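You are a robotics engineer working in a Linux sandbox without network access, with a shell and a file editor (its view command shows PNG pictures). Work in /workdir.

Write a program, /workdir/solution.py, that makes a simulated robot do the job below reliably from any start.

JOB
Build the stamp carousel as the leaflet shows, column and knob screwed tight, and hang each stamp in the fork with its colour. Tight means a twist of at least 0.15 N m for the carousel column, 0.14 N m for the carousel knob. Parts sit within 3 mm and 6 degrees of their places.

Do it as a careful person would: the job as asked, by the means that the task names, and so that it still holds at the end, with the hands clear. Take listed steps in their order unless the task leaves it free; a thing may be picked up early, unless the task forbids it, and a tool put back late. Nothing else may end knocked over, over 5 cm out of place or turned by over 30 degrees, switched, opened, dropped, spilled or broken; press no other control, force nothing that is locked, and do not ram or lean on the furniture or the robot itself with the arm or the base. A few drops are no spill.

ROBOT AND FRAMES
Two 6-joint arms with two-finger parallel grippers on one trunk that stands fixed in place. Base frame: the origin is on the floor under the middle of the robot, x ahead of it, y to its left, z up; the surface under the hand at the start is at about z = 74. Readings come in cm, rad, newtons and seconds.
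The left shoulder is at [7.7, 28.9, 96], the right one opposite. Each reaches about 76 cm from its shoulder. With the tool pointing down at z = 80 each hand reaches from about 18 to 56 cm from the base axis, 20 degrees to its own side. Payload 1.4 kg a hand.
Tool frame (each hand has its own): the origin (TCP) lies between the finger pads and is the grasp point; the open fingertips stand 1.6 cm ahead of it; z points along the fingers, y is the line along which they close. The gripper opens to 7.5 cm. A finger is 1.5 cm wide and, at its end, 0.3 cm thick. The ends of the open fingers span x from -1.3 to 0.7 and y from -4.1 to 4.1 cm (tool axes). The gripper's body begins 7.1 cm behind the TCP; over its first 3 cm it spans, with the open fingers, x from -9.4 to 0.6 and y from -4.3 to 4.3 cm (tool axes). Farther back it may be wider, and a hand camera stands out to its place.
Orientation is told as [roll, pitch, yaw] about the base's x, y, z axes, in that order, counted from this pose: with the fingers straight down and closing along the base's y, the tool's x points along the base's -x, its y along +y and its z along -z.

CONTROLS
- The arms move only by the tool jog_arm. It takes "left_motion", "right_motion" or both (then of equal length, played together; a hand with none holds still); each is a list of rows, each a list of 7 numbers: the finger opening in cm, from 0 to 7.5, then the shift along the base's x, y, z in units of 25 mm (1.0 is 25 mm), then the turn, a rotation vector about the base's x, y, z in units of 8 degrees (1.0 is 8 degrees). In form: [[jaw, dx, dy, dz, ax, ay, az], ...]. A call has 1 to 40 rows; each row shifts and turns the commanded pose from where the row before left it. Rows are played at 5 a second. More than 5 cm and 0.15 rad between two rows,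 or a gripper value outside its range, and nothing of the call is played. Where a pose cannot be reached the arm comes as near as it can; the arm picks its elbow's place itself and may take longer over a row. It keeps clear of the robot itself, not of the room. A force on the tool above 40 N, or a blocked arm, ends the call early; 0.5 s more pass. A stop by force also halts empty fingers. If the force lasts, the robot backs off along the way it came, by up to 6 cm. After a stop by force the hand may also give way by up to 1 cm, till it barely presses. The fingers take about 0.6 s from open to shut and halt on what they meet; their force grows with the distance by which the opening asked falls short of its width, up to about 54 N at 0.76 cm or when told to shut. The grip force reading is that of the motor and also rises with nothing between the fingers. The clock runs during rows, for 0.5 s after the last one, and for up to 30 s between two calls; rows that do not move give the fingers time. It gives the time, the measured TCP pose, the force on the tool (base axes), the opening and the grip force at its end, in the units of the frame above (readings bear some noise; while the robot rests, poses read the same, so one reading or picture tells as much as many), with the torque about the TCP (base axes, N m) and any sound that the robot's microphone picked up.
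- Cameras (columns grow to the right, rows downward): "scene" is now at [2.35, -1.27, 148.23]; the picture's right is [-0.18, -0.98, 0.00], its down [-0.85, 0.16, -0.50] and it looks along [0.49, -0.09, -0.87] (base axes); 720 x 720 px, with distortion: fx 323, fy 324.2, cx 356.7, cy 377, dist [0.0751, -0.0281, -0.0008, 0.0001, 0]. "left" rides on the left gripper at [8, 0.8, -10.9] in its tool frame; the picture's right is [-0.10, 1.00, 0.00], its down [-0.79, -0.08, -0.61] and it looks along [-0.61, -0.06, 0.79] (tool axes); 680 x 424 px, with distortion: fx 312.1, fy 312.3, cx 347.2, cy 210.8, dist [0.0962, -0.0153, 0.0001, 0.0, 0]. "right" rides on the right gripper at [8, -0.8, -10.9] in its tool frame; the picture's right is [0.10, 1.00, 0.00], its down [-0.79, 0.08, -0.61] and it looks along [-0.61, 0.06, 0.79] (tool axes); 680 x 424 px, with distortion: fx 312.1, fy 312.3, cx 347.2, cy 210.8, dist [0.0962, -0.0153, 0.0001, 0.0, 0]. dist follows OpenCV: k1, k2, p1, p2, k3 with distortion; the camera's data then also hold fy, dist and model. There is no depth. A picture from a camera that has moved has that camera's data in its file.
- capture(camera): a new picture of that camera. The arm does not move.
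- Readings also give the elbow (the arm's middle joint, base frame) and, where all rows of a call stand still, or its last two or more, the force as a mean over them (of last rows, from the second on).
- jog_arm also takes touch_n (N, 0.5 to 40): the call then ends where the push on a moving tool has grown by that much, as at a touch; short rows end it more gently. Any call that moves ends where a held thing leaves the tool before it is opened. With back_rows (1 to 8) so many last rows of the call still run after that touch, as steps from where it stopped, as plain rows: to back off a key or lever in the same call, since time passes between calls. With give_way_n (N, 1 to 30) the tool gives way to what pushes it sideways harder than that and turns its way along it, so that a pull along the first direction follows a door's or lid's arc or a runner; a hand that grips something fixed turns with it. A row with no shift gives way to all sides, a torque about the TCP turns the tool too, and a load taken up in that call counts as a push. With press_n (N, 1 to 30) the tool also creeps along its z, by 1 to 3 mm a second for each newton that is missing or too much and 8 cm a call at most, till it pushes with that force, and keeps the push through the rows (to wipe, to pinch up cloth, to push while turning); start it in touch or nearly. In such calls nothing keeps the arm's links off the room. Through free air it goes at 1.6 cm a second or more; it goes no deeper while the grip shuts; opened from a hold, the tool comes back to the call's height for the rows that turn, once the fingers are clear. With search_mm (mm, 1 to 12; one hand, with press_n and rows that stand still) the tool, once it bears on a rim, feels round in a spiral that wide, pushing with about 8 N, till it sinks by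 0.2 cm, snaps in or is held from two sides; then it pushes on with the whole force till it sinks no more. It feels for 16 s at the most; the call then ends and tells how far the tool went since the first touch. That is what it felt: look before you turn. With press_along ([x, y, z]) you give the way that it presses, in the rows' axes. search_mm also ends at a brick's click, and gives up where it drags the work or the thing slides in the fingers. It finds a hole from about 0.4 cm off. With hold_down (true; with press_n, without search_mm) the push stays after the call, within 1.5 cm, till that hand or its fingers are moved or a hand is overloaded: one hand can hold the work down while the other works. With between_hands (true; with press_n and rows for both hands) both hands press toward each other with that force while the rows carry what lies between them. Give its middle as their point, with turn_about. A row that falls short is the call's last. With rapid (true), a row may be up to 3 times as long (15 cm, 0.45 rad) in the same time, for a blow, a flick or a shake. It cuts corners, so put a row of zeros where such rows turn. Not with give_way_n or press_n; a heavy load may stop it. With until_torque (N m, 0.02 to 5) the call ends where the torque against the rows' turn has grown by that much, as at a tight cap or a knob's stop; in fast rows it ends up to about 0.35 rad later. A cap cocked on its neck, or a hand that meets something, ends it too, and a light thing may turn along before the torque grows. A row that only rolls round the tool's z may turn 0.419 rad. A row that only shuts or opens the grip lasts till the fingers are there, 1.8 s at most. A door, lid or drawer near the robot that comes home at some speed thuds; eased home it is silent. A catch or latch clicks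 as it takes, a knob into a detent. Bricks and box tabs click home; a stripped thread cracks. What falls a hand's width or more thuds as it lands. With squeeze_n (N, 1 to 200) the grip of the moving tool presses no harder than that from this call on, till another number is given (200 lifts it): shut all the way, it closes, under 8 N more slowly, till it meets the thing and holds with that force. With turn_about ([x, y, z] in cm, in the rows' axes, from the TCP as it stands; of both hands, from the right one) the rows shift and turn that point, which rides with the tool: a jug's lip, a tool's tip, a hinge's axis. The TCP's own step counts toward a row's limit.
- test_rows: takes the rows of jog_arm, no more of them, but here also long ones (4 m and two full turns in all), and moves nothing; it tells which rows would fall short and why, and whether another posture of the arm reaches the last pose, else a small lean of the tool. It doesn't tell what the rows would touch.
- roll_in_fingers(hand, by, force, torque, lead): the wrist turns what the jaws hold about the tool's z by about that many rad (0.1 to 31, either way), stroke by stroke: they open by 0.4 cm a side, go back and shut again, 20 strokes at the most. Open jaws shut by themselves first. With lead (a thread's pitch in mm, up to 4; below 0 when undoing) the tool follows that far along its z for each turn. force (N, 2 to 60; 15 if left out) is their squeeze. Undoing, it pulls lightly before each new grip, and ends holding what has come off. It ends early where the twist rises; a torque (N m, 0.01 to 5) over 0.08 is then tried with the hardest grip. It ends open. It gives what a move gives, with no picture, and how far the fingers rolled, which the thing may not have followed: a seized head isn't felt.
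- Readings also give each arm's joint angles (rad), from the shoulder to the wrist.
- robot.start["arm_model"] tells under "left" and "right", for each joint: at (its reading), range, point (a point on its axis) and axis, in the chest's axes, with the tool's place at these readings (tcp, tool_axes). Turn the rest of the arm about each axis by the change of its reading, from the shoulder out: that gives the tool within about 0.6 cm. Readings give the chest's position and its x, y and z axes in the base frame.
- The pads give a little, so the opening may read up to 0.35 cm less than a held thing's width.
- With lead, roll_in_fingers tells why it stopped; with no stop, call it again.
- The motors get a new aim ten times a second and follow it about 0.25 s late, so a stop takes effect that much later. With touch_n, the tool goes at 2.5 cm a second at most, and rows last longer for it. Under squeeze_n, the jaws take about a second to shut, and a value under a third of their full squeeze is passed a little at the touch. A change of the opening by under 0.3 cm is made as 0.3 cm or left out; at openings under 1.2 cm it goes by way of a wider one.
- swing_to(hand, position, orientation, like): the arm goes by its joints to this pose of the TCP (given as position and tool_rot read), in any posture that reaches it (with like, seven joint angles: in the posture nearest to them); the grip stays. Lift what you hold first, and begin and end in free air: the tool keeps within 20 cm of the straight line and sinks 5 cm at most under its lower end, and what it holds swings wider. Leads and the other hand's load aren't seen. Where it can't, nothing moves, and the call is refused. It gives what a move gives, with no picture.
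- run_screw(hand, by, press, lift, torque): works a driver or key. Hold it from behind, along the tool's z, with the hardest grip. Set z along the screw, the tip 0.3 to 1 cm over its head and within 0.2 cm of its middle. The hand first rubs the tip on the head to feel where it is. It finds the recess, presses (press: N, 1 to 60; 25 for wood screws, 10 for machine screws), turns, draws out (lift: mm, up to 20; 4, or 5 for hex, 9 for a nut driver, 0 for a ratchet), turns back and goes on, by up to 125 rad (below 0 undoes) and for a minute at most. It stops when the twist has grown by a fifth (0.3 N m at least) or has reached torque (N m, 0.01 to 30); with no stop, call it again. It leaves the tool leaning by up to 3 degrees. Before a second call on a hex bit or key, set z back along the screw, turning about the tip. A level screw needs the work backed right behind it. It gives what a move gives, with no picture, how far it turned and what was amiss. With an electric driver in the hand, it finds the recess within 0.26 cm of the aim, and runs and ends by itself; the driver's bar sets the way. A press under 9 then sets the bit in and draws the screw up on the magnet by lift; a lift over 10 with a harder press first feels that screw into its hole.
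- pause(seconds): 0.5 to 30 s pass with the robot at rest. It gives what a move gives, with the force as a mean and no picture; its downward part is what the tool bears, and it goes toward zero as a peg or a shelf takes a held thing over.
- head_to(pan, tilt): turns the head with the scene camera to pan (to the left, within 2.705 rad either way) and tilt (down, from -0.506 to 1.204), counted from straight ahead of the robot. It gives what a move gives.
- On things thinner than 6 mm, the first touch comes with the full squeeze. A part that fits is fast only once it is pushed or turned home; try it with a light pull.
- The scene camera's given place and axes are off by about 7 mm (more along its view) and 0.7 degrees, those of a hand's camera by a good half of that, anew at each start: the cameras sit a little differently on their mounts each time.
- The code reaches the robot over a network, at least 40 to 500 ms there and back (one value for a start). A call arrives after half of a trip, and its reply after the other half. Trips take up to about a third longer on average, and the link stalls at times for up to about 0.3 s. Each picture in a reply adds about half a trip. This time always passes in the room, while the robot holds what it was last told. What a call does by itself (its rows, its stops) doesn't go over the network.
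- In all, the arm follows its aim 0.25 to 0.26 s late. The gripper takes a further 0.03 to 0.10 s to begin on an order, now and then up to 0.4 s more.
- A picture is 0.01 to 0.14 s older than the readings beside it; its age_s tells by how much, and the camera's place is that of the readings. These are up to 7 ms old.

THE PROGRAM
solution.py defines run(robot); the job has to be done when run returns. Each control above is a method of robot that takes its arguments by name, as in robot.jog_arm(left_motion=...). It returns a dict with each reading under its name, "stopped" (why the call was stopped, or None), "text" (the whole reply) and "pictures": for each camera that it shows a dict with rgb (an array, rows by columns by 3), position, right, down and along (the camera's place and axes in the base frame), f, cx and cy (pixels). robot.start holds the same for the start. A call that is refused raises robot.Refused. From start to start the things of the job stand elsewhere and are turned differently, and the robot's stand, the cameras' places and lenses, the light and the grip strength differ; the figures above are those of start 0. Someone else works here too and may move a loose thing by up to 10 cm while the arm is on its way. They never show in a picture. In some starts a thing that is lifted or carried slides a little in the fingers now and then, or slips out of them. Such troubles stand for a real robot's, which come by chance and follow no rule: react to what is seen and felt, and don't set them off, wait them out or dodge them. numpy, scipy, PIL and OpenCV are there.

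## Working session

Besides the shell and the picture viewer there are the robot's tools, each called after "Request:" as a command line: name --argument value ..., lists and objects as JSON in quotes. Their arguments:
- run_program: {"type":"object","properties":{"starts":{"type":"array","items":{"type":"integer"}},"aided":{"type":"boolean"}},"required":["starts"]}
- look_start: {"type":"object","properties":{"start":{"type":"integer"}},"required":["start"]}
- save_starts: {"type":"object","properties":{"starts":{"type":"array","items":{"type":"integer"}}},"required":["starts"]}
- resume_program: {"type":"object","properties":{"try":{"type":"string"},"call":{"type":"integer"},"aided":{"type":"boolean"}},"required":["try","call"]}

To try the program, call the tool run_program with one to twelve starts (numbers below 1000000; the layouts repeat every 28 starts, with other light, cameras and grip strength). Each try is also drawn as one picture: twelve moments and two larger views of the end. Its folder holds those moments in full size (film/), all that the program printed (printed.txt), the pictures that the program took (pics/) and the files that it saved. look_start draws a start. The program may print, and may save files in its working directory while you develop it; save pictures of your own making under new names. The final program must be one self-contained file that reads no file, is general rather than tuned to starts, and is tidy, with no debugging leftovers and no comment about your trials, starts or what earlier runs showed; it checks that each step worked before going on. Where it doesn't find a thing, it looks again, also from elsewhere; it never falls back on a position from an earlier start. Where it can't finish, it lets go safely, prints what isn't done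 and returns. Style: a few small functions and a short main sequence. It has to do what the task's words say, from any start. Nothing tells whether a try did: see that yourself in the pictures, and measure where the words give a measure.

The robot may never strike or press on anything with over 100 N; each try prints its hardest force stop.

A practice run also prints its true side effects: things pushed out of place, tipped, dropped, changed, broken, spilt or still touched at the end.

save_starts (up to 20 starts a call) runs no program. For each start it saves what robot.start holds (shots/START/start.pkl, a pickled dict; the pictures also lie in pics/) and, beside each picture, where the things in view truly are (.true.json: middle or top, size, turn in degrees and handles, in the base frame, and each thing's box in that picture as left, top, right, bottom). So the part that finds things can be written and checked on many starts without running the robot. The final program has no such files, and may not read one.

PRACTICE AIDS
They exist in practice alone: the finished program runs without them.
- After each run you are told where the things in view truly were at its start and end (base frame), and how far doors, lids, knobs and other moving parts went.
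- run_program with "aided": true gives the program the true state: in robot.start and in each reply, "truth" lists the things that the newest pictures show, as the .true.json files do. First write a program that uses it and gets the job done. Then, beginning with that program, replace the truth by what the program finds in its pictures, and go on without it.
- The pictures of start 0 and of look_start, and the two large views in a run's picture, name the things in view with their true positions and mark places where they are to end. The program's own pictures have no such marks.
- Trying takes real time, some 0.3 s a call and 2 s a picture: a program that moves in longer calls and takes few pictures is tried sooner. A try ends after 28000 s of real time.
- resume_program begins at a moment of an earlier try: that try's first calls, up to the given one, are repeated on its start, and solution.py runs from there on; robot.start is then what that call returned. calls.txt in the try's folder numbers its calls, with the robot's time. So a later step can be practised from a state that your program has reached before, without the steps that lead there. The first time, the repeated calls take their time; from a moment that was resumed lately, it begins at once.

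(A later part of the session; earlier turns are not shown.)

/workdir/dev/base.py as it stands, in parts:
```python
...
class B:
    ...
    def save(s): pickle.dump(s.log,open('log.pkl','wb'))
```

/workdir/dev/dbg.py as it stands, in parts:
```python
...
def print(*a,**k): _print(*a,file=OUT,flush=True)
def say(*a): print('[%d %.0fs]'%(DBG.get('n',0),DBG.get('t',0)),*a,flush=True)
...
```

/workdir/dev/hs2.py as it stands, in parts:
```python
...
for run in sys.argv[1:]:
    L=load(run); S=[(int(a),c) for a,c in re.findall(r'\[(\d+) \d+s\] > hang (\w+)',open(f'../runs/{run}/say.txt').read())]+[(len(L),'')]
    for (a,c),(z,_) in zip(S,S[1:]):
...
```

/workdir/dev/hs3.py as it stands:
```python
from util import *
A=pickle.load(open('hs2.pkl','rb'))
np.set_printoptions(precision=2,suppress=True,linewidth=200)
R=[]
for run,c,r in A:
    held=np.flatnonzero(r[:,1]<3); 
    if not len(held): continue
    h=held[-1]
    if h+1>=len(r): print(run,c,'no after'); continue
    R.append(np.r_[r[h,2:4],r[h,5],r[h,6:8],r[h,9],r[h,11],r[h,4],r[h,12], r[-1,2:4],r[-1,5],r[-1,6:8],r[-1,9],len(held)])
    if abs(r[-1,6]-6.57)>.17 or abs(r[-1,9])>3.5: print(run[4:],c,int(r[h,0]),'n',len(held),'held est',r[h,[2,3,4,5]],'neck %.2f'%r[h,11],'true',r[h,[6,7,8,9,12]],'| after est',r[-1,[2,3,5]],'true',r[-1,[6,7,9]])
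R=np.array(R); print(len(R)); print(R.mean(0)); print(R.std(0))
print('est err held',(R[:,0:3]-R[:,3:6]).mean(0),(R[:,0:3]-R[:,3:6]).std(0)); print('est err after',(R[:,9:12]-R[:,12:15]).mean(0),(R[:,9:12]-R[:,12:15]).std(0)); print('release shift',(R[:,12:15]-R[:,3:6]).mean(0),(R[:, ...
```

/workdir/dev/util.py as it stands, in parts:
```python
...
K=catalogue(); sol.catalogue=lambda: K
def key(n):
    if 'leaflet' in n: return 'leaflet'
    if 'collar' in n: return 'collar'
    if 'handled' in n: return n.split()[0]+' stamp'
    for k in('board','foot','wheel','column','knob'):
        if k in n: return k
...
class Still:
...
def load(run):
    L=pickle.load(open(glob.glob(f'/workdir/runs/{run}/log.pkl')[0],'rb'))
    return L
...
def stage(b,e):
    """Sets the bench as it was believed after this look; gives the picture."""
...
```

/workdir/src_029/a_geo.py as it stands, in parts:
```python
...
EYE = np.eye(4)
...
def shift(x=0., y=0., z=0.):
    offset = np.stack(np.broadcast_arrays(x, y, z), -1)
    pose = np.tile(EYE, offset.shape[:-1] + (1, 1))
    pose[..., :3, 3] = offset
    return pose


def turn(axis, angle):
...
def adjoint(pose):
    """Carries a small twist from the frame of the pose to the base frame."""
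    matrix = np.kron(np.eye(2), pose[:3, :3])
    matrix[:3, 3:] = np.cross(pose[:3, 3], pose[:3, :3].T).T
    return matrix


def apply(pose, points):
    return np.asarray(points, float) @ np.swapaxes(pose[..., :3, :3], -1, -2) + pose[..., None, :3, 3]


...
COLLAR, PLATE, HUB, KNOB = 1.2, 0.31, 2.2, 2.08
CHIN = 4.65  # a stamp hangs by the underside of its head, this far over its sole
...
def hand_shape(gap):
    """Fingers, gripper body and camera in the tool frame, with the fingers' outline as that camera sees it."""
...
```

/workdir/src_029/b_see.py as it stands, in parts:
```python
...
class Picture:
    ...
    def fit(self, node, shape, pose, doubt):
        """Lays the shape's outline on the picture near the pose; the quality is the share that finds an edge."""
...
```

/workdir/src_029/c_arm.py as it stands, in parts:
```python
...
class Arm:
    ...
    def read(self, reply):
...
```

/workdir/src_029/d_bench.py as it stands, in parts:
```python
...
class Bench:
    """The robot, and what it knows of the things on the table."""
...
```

```bash
cd /workdir/dev; ls ../runs/029_start46 | head -30; cat state.py; cat dbg.py; cat util.py | head -40
```

```text
calls.txt
film
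film.png
log.pkl
pics
printed.txt
say.txt
solution.py
# state.py run call : append the saved Bench state of that call to solution.py (use restore(robot) in the experiment)
from util import *
import base64,zlib
L=load(sys.argv[1]); print([i for i,e in enumerate(L) if 'snap' in e])
pics={c:{k:v for k,v in p.items() if k!='rgb'} for c,p in L[0]['reply']['pictures'].items()}
open('/workdir/solution.py','a').write('STATE=%r\n'%base64.b64encode(zlib.compress(pickle.dumps((L[int(sys.argv[2])]['snap'],pics)))))


# ================================================================ DEBUG
import pickle, time, traceback
np.set_printoptions(precision=2, suppress=True, linewidth=170)
LOG=[]; DBG={}; SNAP=('set_foot','screw_on','slip_on','hang')
class Spy:
    def __init__(s,robot):
        s._r=robot; s.start=robot.start; s.Refused=robot.Refused; s.t=0; s.n=0; s.rec('start',{},robot.start)
    def rec(s,name,k,r):
        e=dict(r); e['pictures']={c:dict(p,rgb=cv2.imencode('.png',p['rgb'])[1]) for c,p in (r.get('pictures') or {}).items()}
        LOG.append(dict(name=name,args=k,reply=e)); s.t=r.get('time_s',s.t); DBG['t']=s.t; DBG['n']=len(LOG)-1
        if r.get('stopped'): say('STOPPED',r['stopped'])
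        x=r['text'].split('head pan, tilt')[-1].split('\n',1)[1:] if 'head pan' in r['text'] and name!='start' else ''
        if x and not r.get('stopped'): say('TEXT',x[0][:200])
    def __getattr__(s,name):
        def f(**k): r=getattr(s._r,name)(**k); s.rec(name,k,r); return r
        return f
OUT=open('say.txt','w'); _print=print
def print(*a,**k): _print(*a,file=OUT,flush=True)
def say(*a): print('[%d %.0fs]'%(DBG.get('n',0),DBG.get('t',0)),*a,flush=True)
def short(n): return {'first collar':'c1','second collar':'c2'}.get(n,n.split()[0])
def wrap(cls,name,after):
    old=getattr(cls,name)
    def f(self,*a,**k): r=old(self,*a,**k); after(self,r,*a,**k); return r
    setattr(cls,name,f)
def _track(b,fit,node,pic):
    if fit.shown: DBG.setdefault('fits',[]).append((short(node.name or 'hand'),round(float(fit.quality),2),round(float(fit.shown),1)))
def _look(b,seen,arm,wanted=(),*a,**k):
    cam=arm.camera if arm else b.head; e=[e for e in LOG if e['name']=='capture'][-1]
    e['est']=dict(cam=cam.pose,fits=DBG.pop('fits',[]),wanted=[t.name for t in wanted],things={n:(t.pose,bool(t.parent)) for n,t in b.things.items() if t.shape},arms={a.side:([l.pose for l in a.links],a.tool.pose,a.gap) for a in b.arms})
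def _search(b,r,thing,pic,*a,**k): DBG.setdefault('fits',[]).append(('SEARCH',short(thing.name),r))
def _drive(a,r,path,*x,**k): LOG[-1]['drive']=(a.side,np.array(path)[-1],a.q,0,np.array(path)[-2:])
def _steer(a,r,path,*x,**k): LOG[-1]['steer']=(a.side,path,a.q,0)
wrap(Bench,'track',_track); wrap(Bench,'look',_look); wrap(Bench,'search',_search); wrap(Arm,'drive',_drive); wrap(Arm,'steer',_steer)
def snap():
    b=DBG.get('bench')
    if b is None: return
    N=b.belief.nodes
    LOG[-1]['snap']=pickle.dumps(dict(cov=b.belief.cov,nodes=[(N.index(n.parent) if n.parent else None,n.given,n.error,bool(n.shape),getattr(n,'credit',0)) for n in N],arms=[{k:getattr(a,k) for k in('aim','q','jaw','load','gap')} for a in b.arms]))
def restore(robot):
    import base64,zlib
    S,pics=pickle.loads(zlib.decompress(base64.b64decode(STATE))); S=pickle.loads(S)
    robot.start=dict(robot.pause(seconds=.5),pictures=pics); b=Bench(robot); N=b.belief.nodes; b.belief.cov=S['cov']
    for n,(p,g,e,sh,c) in zip(N,S['nodes']):
        n.parent=None if p is None else N[p]; n.given=g; n.error=e
        if isinstance(n,Thing): n.shape=n.kind.shape if sh else None; n.credit=c
    for a,d in zip(b.arms,S['arms']): a.__dict__.update(d)
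    return b
wrap(Bench,'__init__',lambda b,r,*a: DBG.update(bench=b))
def trace(name):
    old=globals()[name]
    def f(*a,**k):
        d=[short(x.name) if isinstance(x,Thing) else x.side for x in a if isinstance(x,(Thing,Arm))]; say('>',name,*d); name in SNAP and snap()
        try: return old(*a,**k)
        except Setback as e: say('!',name,*d,e); name in SNAP and _print(DBG['n'],*d,str(e)[:60]); raise
    globals()[name]=f
for _n in 'set_foot screw_on slip_on hang set_down put_away'.split():
    if _n in globals(): trace(_n)
ASSEMBLY={k:globals()[v.__name__] for k,v in ASSEMBLY.items()}
def _refind(b,r,thing,arm,*a): _look(b,None,arm); say('> refind',short(thing.name),[e for e in LOG if e['name']=='capture'][-1]['est']['fits'])
wrap(Bench,'refind',_refind)
_hunt=Bench.hunt
def _h(b,t): say('> hunt',t.name); return _hunt(b,t)
Bench.hunt=_h
_run=run
def run(robot):
    t=time.time(); c=time.process_time()
    try: _run(Spy(robot))
    except Exception: print(traceback.format_exc()); _print(DBG['n'],traceback.format_exc()[-200:])
    snap(); pickle.dump(LOG,open('log.pkl','wb')); say('real',int(time.time()-t),'cpu',int(time.process_time()-c),'pics',sum(e['name']=='capture' for e in LOG))
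def tr(*names):
    e=[e for e in LOG if e['name']=='capture'][-1]; return ' '.join('%s %s y%d t%d'%(n,t['centre'],t['yaw'],t['tilt']) for n in names for t in e['reply'].get('truth',[]) if n in t['name'])
import sys,pickle,json,glob,time; sys.path.insert(0,'/workdir/dev')
from sol import *
import sol
np.set_printoptions(precision=2,suppress=True,linewidth=190)
K=catalogue(); sol.catalogue=lambda: K
def key(n):
    if 'leaflet' in n: return 'leaflet'
    if 'collar' in n: return 'collar'
    if 'handled' in n: return n.split()[0]+' stamp'
    for k in('board','foot','wheel','column','knob'):
        if k in n: return k
def truth(s,cams=('scene','left','right')):
    T={}
    for c in cams:
        d=json.load(open(f'/workdir/shots/{s}/pics/000_{c}.true.json'))
        for t in (d if isinstance(d,list) else d['things']): T[t['name']+str(t['centre'][0])]=t
    return list(T.values())
MID={'board':.3,'foot':1.7,'wheel':1.1,'column':6.8,'knob':1.0,'collar':.6,'stamp':3.2}
def centre(name,pose): return apply(pose,[[8,0,13.3] if name=='leaflet' else [0,0,MID[name.split()[-1]]]])[0]
def overlay(pic,nodes,k=1):
    im=cv2.resize((pic.rgb[:,:,::-1]**.8*255).astype(np.uint8),None,fx=k,fy=k,interpolation=cv2.INTER_CUBIC)
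    for n in nodes:
        if not n.shape: continue
        P=pic.outline(n,n.shape,n.pose)[0][:,0] if isinstance(n,Thing) or n is pic.camera.parent else n.shape.skin
        for u in pic.project(n.pose,P):
            if pic.inside(u): cv2.circle(im,(int((u[0]+.5)*k),int((u[1]+.5)*k)),0 if k<2 else 1,(0,255,0) if isinstance(n,Thing) else (0,0,255),-1)
    return im
class Still:
    def __init__(s,n): s.start=pickle.load(open(f'/workdir/shots/{n}/start.pkl','rb'))
    def capture(s,camera): return s.start
def load(run):
    L=pickle.load(open(glob.glob(f'/workdir/runs/{run}/log.pkl')[0],'rb'))
    return L
def dec(r): return dict(r,pictures={c:dict(p,rgb=cv2.imdecode(p['rgb'],1)) for c,p in r['pictures'].items()})
class Tape:
    Refused=KeyError
    def __init__(s,L): s.L=L; s.start=dec(L[0]['reply']); s.i=0
    def seek(s,b,i):
        s.i=i; r=[e['reply'] for e in s.L[:i] if 'left_position' in e['reply']][-1]
        for a in b.arms: a.read(r)
```

```bash
cd /workdir/dev; cat > sp.py <<'E'
# spin error (true-est) of the stamp at each hand look of each hang
from util import *
import re
for run in sys.argv[1:]:
    L=load(run); S=[(int(a),c) for a,c in re.findall(r'\[(\d+) \d+s\] > hang (\w+)',open(f'../runs/{run}/say.txt').read())]+[(len(L),'')]
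    for (a,c),(z,_) in zip(S,S[1:]):
        o=[]; last=0
        for i in range(a,z):
            e=L[i]
            if 'est' not in e or c+' stamp' not in e['est']['things']: continue
            T={key(t['name']):t for t in e['reply'].get('truth',[])}; t=T.get(c+' stamp'); P=e['est']['things'][c+' stamp'][0]
            f=[f for f in e['est']['fits'] if f[0]==c]
            if not t or t['tilt']>20: continue
            cam=e['args']['camera']; gap=e['est']['arms'][cam][2] if cam!='scene' else 9
            d=(t['yaw']-np.degrees(np.arctan2(P[1,0],P[0,0]))+45)%90-45
            if gap<3: last=d; lean=np.degrees(np.arctan2(*(-(inv(e['est']['arms'][cam][1])@P)[[0,2],2])))
            o.append('%s%s%.0f%s'%(i if gap<3 and not any('H' in x for x in o) else '','H' if gap<3 else cam[0],d,'(%.1f/%.1f)'%f[0][1:] if f else '(-)'))
        if abs(last)>2.6: print(run[9:],c,'lean%d'%lean,*[x.replace('0.','.') for x in o[:12]])
E
python3 sp.py $(ls ../runs | grep ^029)
```

```text
45 yellow lean16 s3(1.0/.4) r3(1.0/.3) r4(1.0/.2) 645H9(.6/.8) H8(.6/.8) H9(.7/.2) H9(-) r8(1.0/.3) s8(1.0/.4)
45 purple lean14 s10(.9/.7) r7(.9/.3) r5(.8/.4) 699H4(.8/.8) H3(.8/.8) H2(.8/.3) H3(.9/.2) r2(.9/.3) s5(.9/.7)
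45 blue lean19 s1(.9/.5) l0(.7/.7) l0(.7/.8) 854H21(.6/.9) H21(.6/.9) H21(.6/.7) H20(.6/.7) l14(.7/.7) s13(.8/.6)
45 blue lean17 s12(.8/.6) l12(.7/.8) l12(.6/.8) 878H8(.7/.8) H6(.8/.8) H5(.6/.6) H5(.7/.7) l3(.8/.7) s2(1.0/.4) s3(1.0/.5) s3(1.0/.5) l2(.8/.9)
57 green lean21 s-4(1.0/.4) r-4(1.0/.2) r-4(1.0/.2) 832H-3(.9/.7) H-3(.9/.7) H-3(.9/.2) H-3(-) r-2(1.0/.2) s-2(1.0/.4)
62 purple lean20 s6(.9/.7) r6(1.0/.4) r6(.8/.4) 723H3(.8/.8) H3(.9/.8) H3(.7/.4) H3(.9/.2) r2(.9/.4) s4(.9/.7)
```

```bash
cd /workdir/dev; cat vw.py; tail -n +41 util.py; sed -n 30,48p ../src/b_see.py
```

```text
# vw.py run cols size idx[:thing[:span]] ... : pictures with the program's estimates drawn in
from util import *
L=load(sys.argv[1]); cols=int(sys.argv[2]); S=int(sys.argv[3]); b=Bench(Still(0)); ims=[]
for a in sys.argv[4:]:
    a=a.split(':'); e=L[int(a[0])]; c=e['args']['camera']; est=e['est']; b.head.given=est['cam']
    for arm in b.arms:
        for l in arm.links: l.shape=None
        arm.tool.parent=None; arm.tool.given=est['arms'][arm.side][1]; arm.tool.shape=hand_shape(round(est['arms'][arm.side][2],1)); arm.camera.given=inv(arm.tool.given)@est['cam']
    for n,t in b.things.items():
        t.shape=t.kind.shape if n in est['things'] else None
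        if t.shape: t.given=est['things'][n][0]
    cam={'scene':b.head,'left':b.left.camera,'right':b.right.camera}[c]
    pic=Picture(dec(e['reply'])['pictures'][c],cam)
    if len(a)>1:
        t=[t for n,t in b.things.items() if a[1] in n][0]; span=float(a[2]) if len(a)>2 else 8; p=[[0,0,float(a[3])]] if len(a)>3 else [t.shape.ball[0]]
        u=pic.project(t.pose,p)[0]; k=S/(span*pic.focal[0]/norm(apply(t.pose,p)[0]-cam.pose[:3,3]))
    else: u=pic.size/2; k=S/pic.size[0]
    H=S if len(a)>1 or any(':' in x for x in sys.argv[4:]) else S*424//680
    M=np.array([[k,0,S/2-u[0]*k],[0,k,H/2-u[1]*k]])
    im=(cv2.warpAffine(pic.rgb,M,(S,H),flags=cv2.INTER_CUBIC)[:,:,::-1].clip(0,1)**.75*255).astype(np.uint8).copy()
    for t in list(b.things.values())+([cam.parent] if cam.parent else []):
        if t.shape:
            for v in pic.project(t.pose,pic.outline(t,t.shape,t.pose)[0][:,0]): cv2.circle(im,tuple((M@[*v,1]).round().astype(int).tolist()),0 if k<2 else 1,(0,255,0) if t.name else (0,0,255),-1)
    cv2.putText(im,a[0]+' '+c,(2,12),0,.45,(0,0,255)); ims.append(im)
while len(ims)%cols: ims.append(ims[0]*0)
cv2.imwrite('/workdir/view/a.png',np.vstack([np.hstack(ims[i:i+cols]) for i in range(0,len(ims),cols)]))
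        return {'left':b.left,'right':b.right,'scene':None}[s.L[i]['args']['camera']]
    def capture(s,camera): return dec(s.L[s.i]['reply'])
def errors(b,T,tol=1.0):
    out=[];E={}
    for n,th in b.things.items():
        c=[t for t in T if key(t['name'])==(n if 'collar' not in n else 'collar')]
        if not th.shape: out.append(n.split()[0]+':MISS'); continue
        if not c: continue
        t=min(c,key=lambda t:norm(centre(n,th.pose)-t['centre']))
        dy=(np.degrees(np.arctan2(th.pose[1,0],th.pose[0,0]))-t['yaw']+45)%90-45 if 'stamp' in n and t['tilt']<40 else (np.degrees(np.arctan2(th.pose[1,0],th.pose[0,0]))-t['yaw']+180)%360-180 if n=='wheel' else 0
        E[n]=(centre(n,th.pose)-t['centre']+[0,0,.9*(n=='board')],np.degrees(tilt(th.pose))-t['tilt'],dy)
    m=np.median([e[0] for e in E.values()],0)*[1,1,0]
    for n,(e,dt,dy) in E.items():
        if norm(e-m)>tol*(1+2*(n=='leaflet')) or abs(dt)>10 or abs(dy)>10: out.append(f'{n.split()[0]}:{norm(e-m):.1f}/{dt:.0f}/{dy:.0f}')
    return ' '.join(out)
def revive(L,i):
    S=pickle.loads(L[i]['snap']); b=Bench(Tape(L)); N=b.belief.nodes; b.belief.cov=S['cov']
    for n,(p,g,e,sh,c) in zip(N,S['nodes']):
        n.parent=None if p is None else N[p]; n.given=g; n.error=e
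        if isinstance(n,Thing): n.shape=n.kind.shape if sh else None; n.credit=c
    for a,d in zip(b.arms,S['arms']): a.__dict__.update(d)
    return b
def stage(b,e):
    """Sets the bench as it was believed after this look; gives the picture."""
    E=e['est']
    for n,t in b.things.items():
        t.shape=t.kind.shape if n in E['things'] else None; t.parent=None; t.error=EYE
        if t.shape: t.given=E['things'][n][0]
    for a in b.arms:
        P,tool,gap=E['arms'][a.side]
        for l,p in zip(a.links,P): l.parent=None; l.given=p
        a.tool.parent=None; a.tool.given=tool; a.tool.shape=hand_shape(round(gap,1))
    c=e['args']['camera']; cam={'left':b.left.camera,'right':b.right.camera,'scene':b.head}[c]; cam.given=inv(cam.parent.pose)@E['cam'] if cam.parent else E['cam']
    return Picture(dec(e['reply'])['pictures'][c],cam)
            for other, step in zip(self.nodes, change):
                other.error = other.error @ step
        self.cov -= self.cov @ slope.T @ fit.weight @ slope @ self.cov
        self.cov = (self.cov + self.cov.T) / 2


class Node:
    """A frame that hangs on its parent with an uncertain error; the room itself is None."""
    name, pivot = None, (0, 0, 0)

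    def __init__(self, belief, parent=None, given=EYE, spread=(0,) * 6, shape=None):
        self.belief, self.slot = belief, belief.enrol(self)
        self.parent, self.given, self.error, self.shape = parent, given, EYE, shape
        self.loosen(spread)

    @property
    def local(self):
        return self.given @ self.error
```

```bash
cd /workdir/dev; python3 hg.py 029_start45 blue 840 895 | cut -c1-130; python3 vw.py 029_start45 4 330 850:blue:9 854:blue:9 856:blue:9 867:blue:9 645:yellow:9 647:yellow:9 661:yellow:9 663:yellow:9 2>&1 | tail -3
```

```text
840 r true 6.40 0.01 -2.20 s6 t0 w-136/t0 | est 6.42 -0.00 -2.20 t0 neck 6.42 whe:0.64/0.5 z[ 0.6 -0.2 -0.8] y[0.3 0.9 0. ]
843 s true 6.40 0.01 -2.20 s6 t0 w-136/t0 | est 6.43 0.00 -2.20 t0 neck 6.42 whe:0.87/0.7 blu:0.90/0.5
845 l true 6.40 0.01 -2.20 s6 t0 w-136/t0 | est 6.40 -0.00 -2.20 t0 neck 6.40 whe:0.90/0.5 blu:0.74/0.7 z[-0.2 -0.2 -0.9] y[ 0.7 -
847 l true 6.40 0.02 -2.20 s7 t0 w-137/t0 | est 6.40 -0.00 -2.20 t0 neck 6.40 whe:0.89/0.4 blu:0.72/0.8 z[-0.2 -0.2 -0.9] y[ 0.7 -
854 l true 10.79 -0.38 -0.90 s23 t1 w-133/t0 | est 10.68 -0.44 -1.06 t0 neck 10.69 whe:0.85/0.4 blu:0.58/0.9 z[-0.3 -0.2 -0.9] y[ 
855 l true 10.79 -0.38 -0.90 s23 t1 w-133/t0 | est 10.75 -0.39 -1.00 t1 neck 10.76 whe:0.89/0.4 blu:0.57/0.9 z[-0.3 -0.2 -0.9] y[ 
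858 l true 7.00 -0.14 -1.10 s21 t0 w-133/t0 | est 6.94 -0.18 -1.15 t1 neck 6.96 whe:0.81/0.5 blu:0.58/0.7 z[-0.2 -0.2 -0.9] y[ 0.7
863 l true 6.60 -0.12 -2.30 s21 t1 w-134/t1 | est 6.65 -0.10 -2.20 t2 neck 6.59 whe:0.69/0.4 blu:0.61/0.7 z[-0.2 -0.2 -1. ] y[ 0.7
867 l true 6.72 -0.09 -2.20 s21 t0 w-130/t0 | est 6.61 -0.09 -2.24 t0 neck 6.60 whe:0.78/0.5 blu:0.74/0.7 z[-0.3 -0.2 -0.9] y[ 0.6
870 s true 6.72 -0.09 -2.20 s21 t0 w-130/t0 | est 6.63 -0.08 -2.22 t0 neck 6.63 whe:0.86/0.7 blu:0.80/0.6
871 s true 6.72 -0.09 -2.20 s21 t0 w-130/t0 | est 6.64 -0.08 -2.22 t0 neck 6.64 whe:0.85/0.7 blu:0.82/0.6
873 l true 6.72 -0.09 -2.20 s21 t0 w-130/t0 | est 6.63 -0.07 -2.22 t0 neck 6.64 whe:0.88/0.5 blu:0.65/0.8 z[-0.2 -0.3 -0.9] y[ 0.7
875 l true 6.62 -0.08 -2.30 s21 t1 w-130/t1 | est 6.63 -0.07 -2.22 t0 neck 6.64 whe:0.79/0.4 blu:0.62/0.8 z[-0.2 -0.2 -0.9] y[ 0.7
878 l true 10.34 0.18 -0.90 s21 t3 w-131/t0 | est 10.34 0.16 -0.89 t2 neck 10.40 whe:0.87/0.4 blu:0.71/0.8 z[-0.2 -0.3 -0.9] y[ 0.
880 l true 10.84 0.14 -1.10 s8 t0 w-131/t0 | est 10.75 0.13 -1.11 t1 neck 10.75 whe:0.89/0.3 blu:0.81/0.8 z[-0.2 -0.2 -0.9] y[ 0.6
887 l true 6.91 -0.08 -1.10 s6 t1 w-131/t0 | est 6.77 -0.13 -1.10 t1 neck 6.79 whe:0.81/0.4 blu:0.64/0.6 z[-0.2 -0.2 -0.9] y[ 0.6 
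891 l true 6.61 -0.06 -2.30 s5 t2 w-131/t2 | est 6.59 -0.08 -2.15 t2 neck 6.54 whe:0.83/0.4 blu:0.69/0.7 z[-0.2 -0.2 -1. ] y[ 0.6 
    a=a.split(':'); e=L[int(a[0])]; c=e['args']['camera']; est=e['est']; b.head.given=est['cam']
                                      ~~~~~~~~~^^^^^^^^^^
KeyError: 'camera'
```

```bash
cd /workdir/dev; cat > sp2.py <<'E'
# refit each hand look of the stamp being hung with a wide spin doubt
from util import *
import re
from multiprocessing import Pool
def job(run):
    L=load(run); S=[(int(a),c) for a,c in re.findall(r'\[(\d+) \d+s\] > hang (\w+)',open(f'../runs/{run}/say.txt').read())]+[(len(L),'')]
    b=Bench(Still(0)); R=[]
    for (a,c),(z,_) in zip(S,S[1:]):
        for i in range(a,z):
            e=L[i]
            if 'est' not in e or c+' stamp' not in e['est']['things']: continue
            T={key(t['name']):t for t in e['reply'].get('truth',[])}; t=T.get(c+' stamp'); P,par=e['est']['things'][c+' stamp']
            f=[f for f in e['est']['fits'] if f[0]==c]
            if not t or t['tilt']>20 or not f: continue
            cam=e['args']['camera']; gap=e['est']['arms'][cam][2] if cam!='scene' else 9
            err=lambda P:(t['yaw']-np.degrees(np.arctan2(P[1,0],P[0,0]))+45)%90-45
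            pic=stage(b,e); th=b.things[c+' stamp']; o=[]
            for off in (0,.17,-.17):
                P1=P@turn(Z,np.radians(err(P))+off) if off else P
                D=adjoint(shift(*th.pivot))@np.diag(np.square([.08,.08,.08,.02,.02,.12]))@adjoint(shift(*th.pivot)).T
                ft=pic.fit(th,th.shape,P1,D)
                if ft.pose is None: break
                o+=[err(ft.pose),np.degrees(np.sqrt((D-D@ft.weight@D)[5,5]))]
            else: R.append((int(run.split('t')[-1]),i,0 if cam=='scene' else 1 if gap<3 else 2 if par else 3,f[0][2],err(P),*o))
    return R
if __name__=='__main__':
    R=np.array(sum(Pool(4).map(job,sys.argv[1:]),[])); np.save('sp2.npy',R)
    for k,n in enumerate(['scene','held','hung','table']):
        for lo,hi in ((0,.35),(.35,.65),(.65,2)):
            r=R[(R[:,2]==k)&(R[:,3]>=lo)&(R[:,3]<hi)]
            if len(r): print(n,lo,len(r),'rms',np.sqrt((r[:,[4,5,7,9]]**2).mean(0)),'med',np.median(abs(r[:,[4,5,7,9]]),0),'claimed sd',np.median(r[:,6]).round(1))
E
nproc; time python3 sp2.py $(ls ../runs | grep ^029)
```

```text
2
scene 0 41 rms [1.69 1.79 9.67 9.66] med [0.98 1.13 9.75 9.84] claimed sd 6.8
scene 0.35 91 rms [2.9  2.89 6.99 7.51] med [1.01 1.24 7.44 8.48] claimed sd 3.0
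scene 0.65 184 rms [1.58 2.68 4.87 4.32] med [0.81 1.54 2.85 2.41] claimed sd 2.4
held 0 48 rms [0.97 1.89 5.85 6.55] med [0.67 0.98 2.74 3.32] claimed sd 1.9
held 0.35 117 rms [1.04 1.61 1.93 2.69] med [0.54 0.64 0.77 0.89] claimed sd 1.1
held 0.65 258 rms [2.98 1.51 1.54 1.74] med [0.68 0.69 0.74 0.85] claimed sd 1.0
hung 0 66 rms [2.39 2.54 9.27 9.12] med [1.6  1.63 9.52 9.5 ] claimed sd 6.5
hung 0.35 57 rms [2.04 2.16 4.71 4.79] med [1.08 1.44 1.77 2.08] claimed sd 1.4
hung 0.65 59 rms [3.22 2.3  2.92 3.18] med [0.78 0.88 1.07 1.33] claimed sd 1.1
table 0.65 259 rms [0.85 1.07 2.67 2.8 ] med [0.59 0.78 1.15 1.3 ] claimed sd 1.0
real	0m56.328s
user	1m43.570s
sys	0m6.650s
```

```bash
cd /workdir/dev; cat >> hs3.py <<'E'
for lo,hi in ((-1,.1),(.1,.25),(.25,.4),(.4,1)):
    r=R[(R[:,7]>=lo)&(R[:,7]<hi)]; d=np.c_[r[:,9]-r[:,6],r[:,12]-r[:,6],r[:,14]-r[:,5]]; print(lo,len(r),d.mean(0),d.std(0))
E
python3 hs3.py | tail -4; python3 hg.py 029_start46 red 480 515 | cut -c1-130;  python3 hg.py 029_start48 red 450 490 | cut -c1-130
```

```text
-1 42 [-0.    0.01  0.05] [0.06 0.09 1.  ]
0.1 44 [0.03 0.03 0.05] [0.06 0.08 1.09]
0.25 21 [ 0.04  0.03 -0.05] [0.07 0.1  0.79]
0.4 5 [ 0.03  0.04 -0.2 ] [0.04 0.07 0.98]
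486 l true 6.89 0.04 -0.70 s-1 t2 w-118/t0 | est 6.93 0.06 -0.66 t2 neck 6.90 whe:0.68/0.3 red:1.00/0.6 z[ 0.3  0.  -1. ] y[ 0. -1
498 l true 6.93 0.05 -0.70 s-1 t2 w-117/t0 | est 6.96 0.07 -0.67 t2 neck 6.93 whe:0.70/0.3 red:1.00/0.6 z[ 0.3  0.  -1. ] y[ 0. -1
510 l true 6.98 0.07 -0.70 s-1 t2 w-116/t0 | est 7.01 0.04 -0.70 t2 neck 6.97 whe:0.67/0.3 red:0.98/0.6 z[ 0.3  0.  -1. ] y[ 0. -1
514 l true 6.98 0.07 -2.20 s-1 t0 w-116/t0 | est 6.97 0.03 -2.24 t0 neck 6.97 whe:0.76/0.5 red:0.95/0.7 z[ 0.3  0.  -1. ] y[ 0. -1
456 l true 7.42 0.10 -0.40 s-1 t4 w-118/t0 | est 7.34 0.07 -0.34 t3 neck 7.29 whe:0.81/0.3 red:0.91/0.6 z[ 0.2 -0.  -1. ] y[-0.2 -
468 l true 7.42 -0.03 -0.40 s0 t4 w-117/t0 | est 7.38 0.02 -0.32 t3 neck 7.32 whe:0.78/0.3 red:0.95/0.6 z[ 0.2 -0.  -1. ] y[-0.2 -
480 l true 7.42 0.06 -0.40 s0 t4 w-116/t0 | est 7.39 0.09 -0.31 t2 neck 7.33 whe:0.78/0.3 red:0.97/0.6 z[ 0.2 -0.  -1. ] y[-0.2 -1
484 l true 7.60 -0.07 -2.00 s1 t9 w-116/t0 | est 7.24 -0.10 -2.24 t2 neck 7.29 whe:0.85/0.5 red:0.78/0.7 z[ 0.2 -0.  -1. ] y[-0.2 
487 s true 7.60 -0.07 -2.00 s1 t9 w-116/t0 | est 7.25 -0.08 -2.21 t2 neck 7.29 whe:0.84/0.9 red:0.91/0.6
488 s true 7.60 -0.07 -2.00 s1 t9 w-116/t0 | est 7.25 -0.06 -2.20 t2 neck 7.29 whe:0.84/0.9 red:0.91/0.6
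```

```bash
cd /workdir/dev; cat > t1.py <<'E'
from util import *
for run,i in (('029_start46',498),('029_start48',468),('029_start47',462),('029_start60',507),('029_start47',560)):
    e=load(run)[i]; E=e['est']; c=e['args']['camera']; _,tool,gap=E['arms'][c]; H=hand_shape(round(gap,1))
    for n,(P,_) in E['things'].items():
        p=apply(inv(tool)@P,K[n].shape.skin); d=np.min([(p@pl[:,:3].T+pl[:,3]).max(1) for pl,_,_ in H.solids],0)
        if d.min()<.6: print(run,n,d.min().round(2),p[d.argmin()])
E
python3 t1.py
```

```text
029_start46 red stamp -0.1 [0.03 1.15 0.53]
029_start46 knob 0.2 [-4.67  0.88 -3.38]
029_start48 red stamp -0.08 [-0.    1.13  0.35]
029_start47 wheel 0.02 [-0.21  1.26  1.62]
029_start47 red stamp -0.1 [-0.25 -1.15  0.46]
029_start60 wheel 0.09 [0.58 0.96 1.62]
029_start60 red stamp -0.1 [-0.17 -1.15  0.64]
029_start47 wheel 0.27 [0.78 1.25 1.87]
029_start47 orange stamp -0.11 [-0.26  1.16  0.53]
```

```bash
cd /workdir/dev; cat > t1.py <<'E'
from util import *
for run,i in (('029_start46',486),('029_start46',510),('029_start48',456),('029_start48',468),('029_start48',480)):
    L=load(run); e=L[i]; E=e['est']; c=e['args']['camera']; _,tool,gap=E['arms'][c]; H=hand_shape(round(gap,1))
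    for n in ('knob',):
        P=E['things'][n][0]; p=apply(inv(tool)@P,K[n].shape.skin); d=np.min([(p@pl[:,:3].T+pl[:,3]).max(1) for pl,_,_ in H.solids],0)
        print(run,n,d.min().round(2),p[d.argmin()],'top centre',apply(inv(tool)@P,[[0,0,KNOB]])[0],'stamp',(inv(tool)@E['things']['red stamp'][0]@[0,0,CHIN,1])[:3],np.degrees(L[i-1]['reply'][c+'_joint angles']).round(),L[i-1]['reply'][c+'_ft_force'])
E
python3 t1.py; python3 hg.py 029_start48 red 445 469 m | cut -c1-120
```

```text
029_start46 knob 0.22 [-4.64  0.83 -3.36] top centre [-5.68  0.01 -4.08] stamp [-0.22  0.01  1.49] [ 50.  41.   0.  76.  59.  74. 111.] [0.7, -0.7, 7.6]
029_start46 knob 0.23 [-4.73  0.9  -3.4 ] top centre [-5.73  0.03 -4.12] stamp [-0.22  0.01  1.49] [ 50.  40.   0.  76.  58.  74. 113.] [-0.6, -0.3, 6.7]
029_start48 knob 0.6 [-5.19  1.4  -3.4 ] top centre [-6.19  1.44 -3.64] stamp [-0.04 -0.    1.34] [ 50.  46.   0.  65.  69.  75. 101.] [-1.2, 0.2, 6.9]
029_start48 knob 0.61 [-5.21  1.39 -3.42] top centre [-6.21  1.4  -3.67] stamp [-0.03 -0.    1.33] [ 50.  46.   0.  65.  69.  75. 103.] [0.3, -0.3, 8.5]
029_start48 knob 0.6 [-5.21  1.38 -3.43] top centre [-6.21  1.36 -3.68] stamp [-0.02  0.    1.32] [ 50.  45.   0.  66.  68.  75. 104.] [0.5, -2.6, 7.4]
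445    l 1 29.56,-11.34,88.74 g2.1 [ 50  46   0  65  69  76 101]
446    l 1 29.63,-11.31,88.67 g2.1 [ 50  46   0  65  69  76 101]
447    l 1 29.66,-11.29,88.66 g2.1 [ 50  46   0  65  69  76 101]
448    l 1 29.66,-11.29,88.66 g2.1 [ 50  46   0  65  69  76 101]
449    l 1 29.65,-11.29,88.67 g2.1 [ 50  46   0  65  69  76 101]
450    l 1 29.63,-11.26,88.67 g2.1 [ 50  46   0  65  69  76 101]
451    l 1 29.63,-11.25,88.66 g2.1 [ 50  46   0  65  69  76 101]
452    l 1 29.62,-11.25,88.66 g2.1 [ 50  46   0  65  69  76 101]
453    l 1 29.61,-11.25,88.66 g2.1 [ 50  46   0  65  69  76 101]
454    l 1 29.60,-11.27,88.67 g2.1 [ 50  46   0  65  69  76 101]
455    l 11 29.56,-11.43,88.87 g2.1 [ 50  46   0  65  69  75 101]
456 l true 7.42 0.10 -0.40 s-1 t4 w-118/t0 | est 7.34 0.07 -0.34 t3 neck 7.29 whe:0.81/0.3 red:0.91/0.6 z[ 0.2 -0.  -1. 
457    l 1 29.64,-11.36,88.79 g2.1 [ 50  46   0  65  69  75 102]
458    l 1 29.78,-11.38,88.71 g2.1 [ 50  46   0  65  69  76 103]
459    l 1 29.81,-11.36,88.67 g2.1 [ 50  46   0  65  69  76 103]
460    l 1 29.77,-11.31,88.67 g2.1 [ 50  46   0  65  69  76 103]
461    l 1 29.75,-11.30,88.66 g2.1 [ 50  46   0  65  69  76 102]
462    l 1 29.75,-11.31,88.67 g2.1 [ 50  46   0  65  69  76 102]
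463    l 1 29.75,-11.31,88.67 g2.1 [ 50  46   0  65  69  76 102]
464    l 1 29.74,-11.31,88.67 g2.1 [ 50  46   0  65  69  76 102]
465    l 1 29.72,-11.32,88.67 g2.1 [ 50  46   0  65  69  75 102]
466    l 1 29.73,-11.32,88.67 g2.1 [ 50  46   0  65  69  75 102]
467    l 11 29.67,-11.49,88.84 g2.1 [ 50  46   0  65  69  75 103]
468 l true 7.42 -0.03 -0.40 s0 t4 w-117/t0 | est 7.38 0.02 -0.32 t3 neck 7.32 whe:0.78/0.3 red:0.95/0.6 z[ 0.2 -0.  -1. 
```

```bash
cd /workdir/dev; python3 -c "
import numpy as np
np.set_printoptions(precision=1,suppress=True,linewidth=200)
R=np.load('sp2.npy'); r=R[(R[:,2]==1)&(R[:,3]>=.35)]; print(len(r)); print(r[abs(r[:,5])>3])"
```

```text
375
[[ 45.  855.    1.    0.9  21.3   5.1   2.1  -0.    1.    0.9   1. ]
 [ 45.  858.    1.    0.7  20.9  10.5   2.3  -0.6   1.4   0.7   1.3]
 [ 45.  863.    1.    0.7  20.5  14.5   2.3   0.2   1.1   3.6   1.4]
 [ 58.  682.    1.    0.6  -1.1  -3.6   1.3  -4.1   1.4   3.5   1.6]
 [ 58.  689.    1.    0.5  -2.4  -4.1   1.2  -4.4   1.2   1.6   1.9]
 [ 60.  710.    1.    0.5  -1.8  -3.    1.1  -3.4   1.1   2.6   1.4]
 [ 63.  487.    1.    0.6   0.   -4.4   1.3  -4.8   1.3   1.    1.5]
 [ 66.  564.    1.    0.7   0.7   4.    1.2   1.4   1.3   4.6   1.2]
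 [ 66.  759.    1.    0.6  -0.9  -4.1   1.2  -6.    1.3   2.    1.1]
 [ 66.  805.    1.    0.5  -0.4  -3.1   1.2  -4.8   1.1  -1.6   1.1]
 [ 66.  810.    1.    0.5  -0.3  -3.4   1.2  -4.9   1.2  -3.5   1.2]
 [ 71.  540.    1.    0.6   3.4   8.9   2.3  -0.6   1.2  11.2   2.1]]
```

```bash
cd /workdir/dev; python3 - <<'E'
s=open('sp2.py').read()
a=s.index("            for off in"); b=s.index("    return R")
s=s[:a]+'''            if gap>3 or f[0][2]<.3: continue
            def ft(P1,sp): return pic.fit(th,th.shape,P1,adjoint(shift(*th.pivot))@np.diag(np.square([.1,.1,.1,.02,.02,sp]))@adjoint(shift(*th.pivot)).T)
            th.parent=b.head; b.head.given=EYE
            f0=ft(P,.015); fs=[ft(P@turn(Z,a),.06) for a in np.arange(-.7,.8,.14)]; f1=max(fs,key=lambda f:f.quality*(f.shown>.3)); f2=ft(P@turn(Z,np.radians(err(P)+7)),.015)
            W=e['est']['things']['wheel'][0]
            if f1.pose is not None: R.append((int(run.split('t')[-1]),i,norm((P-W)[:2,3]),f[0][2],err(P),err(f1.pose),f0.quality,f1.quality-f0.quality,f1.quality-f2.quality))
'''+s[b:s.index("    for k,n in enum")].replace('sp2.npy','sp3.npy')+'''    r=R[R[:,2]>9]; print(len(r)); print(r[(r[:,7]>.05)|(abs(r[:,4])>3)]); print(np.percentile(r[:,8],[5,25,50,75]))
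'''
open('sp3.py','w').write(s)
E
time python3 sp3.py $(ls ../runs | grep ^029)
```

```text
262
[[ 44.   593.    40.5    0.8    1.22   0.07   0.78   0.06   0.12]
 [ 44.   613.    10.61   0.7    1.64   0.37   0.87   0.05   0.09]
 [ 45.   645.    10.52   0.8    9.39  -1.18   0.68   0.19   0.07]
 [ 45.   647.    10.8    0.8    8.16  -0.12   0.69   0.13   0.08]
 [ 45.   699.    10.51   0.8    3.68   2.28   0.88   0.04   0.16]
 [ 45.   700.    10.52   0.8    3.08   2.15   0.92   0.     0.15]
 [ 45.   854.    10.68   0.9   21.15  -0.16   0.62   0.26   0.13]
 [ 45.   855.    10.73   0.9   21.27  -0.13   0.61   0.27   0.1 ]
 [ 45.   878.    10.23   0.8    8.15   1.08   0.71   0.13   0.16]
 [ 45.   880.    10.75   0.8    5.74  -0.77   0.84   0.07   0.19]
 [ 46.   781.    31.71   0.7   -0.54  -6.27   0.81   0.06   0.  ]
 [ 47.   822.    10.68   0.8   -0.43  -0.5    0.84   0.09   0.2 ]
 [ 48.   585.    10.58   0.7   -0.69   2.39   0.89   0.07   0.07]
 [ 48.   670.    10.33   0.8    0.91  -1.74   0.83   0.06   0.08]
 [ 57.   832.    10.31   0.7   -3.24  -3.61   0.89   0.02   0.07]
 [ 58.   454.    10.14   0.6   -0.13  -1.69   0.86   0.06   0.07]
 [ 58.   619.    41.48   0.8    0.6   -0.46   0.75   0.06   0.11]
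 [ 62.   723.    10.47   0.8    3.47  -0.4    0.87   0.05   0.11]
 [ 62.   725.    10.81   0.8    3.23   0.63   0.89   0.     0.05]
 [ 63.   598.    10.76   0.6   -0.53  -0.67   0.78   0.08   0.09]
 [ 71.   540.    30.4    0.6    3.45  11.09   0.72   0.01   0.15]]
[0.04 0.09 0.13 0.16]
real	0m43.214s
user	1m18.480s
sys	0m4.066s
```

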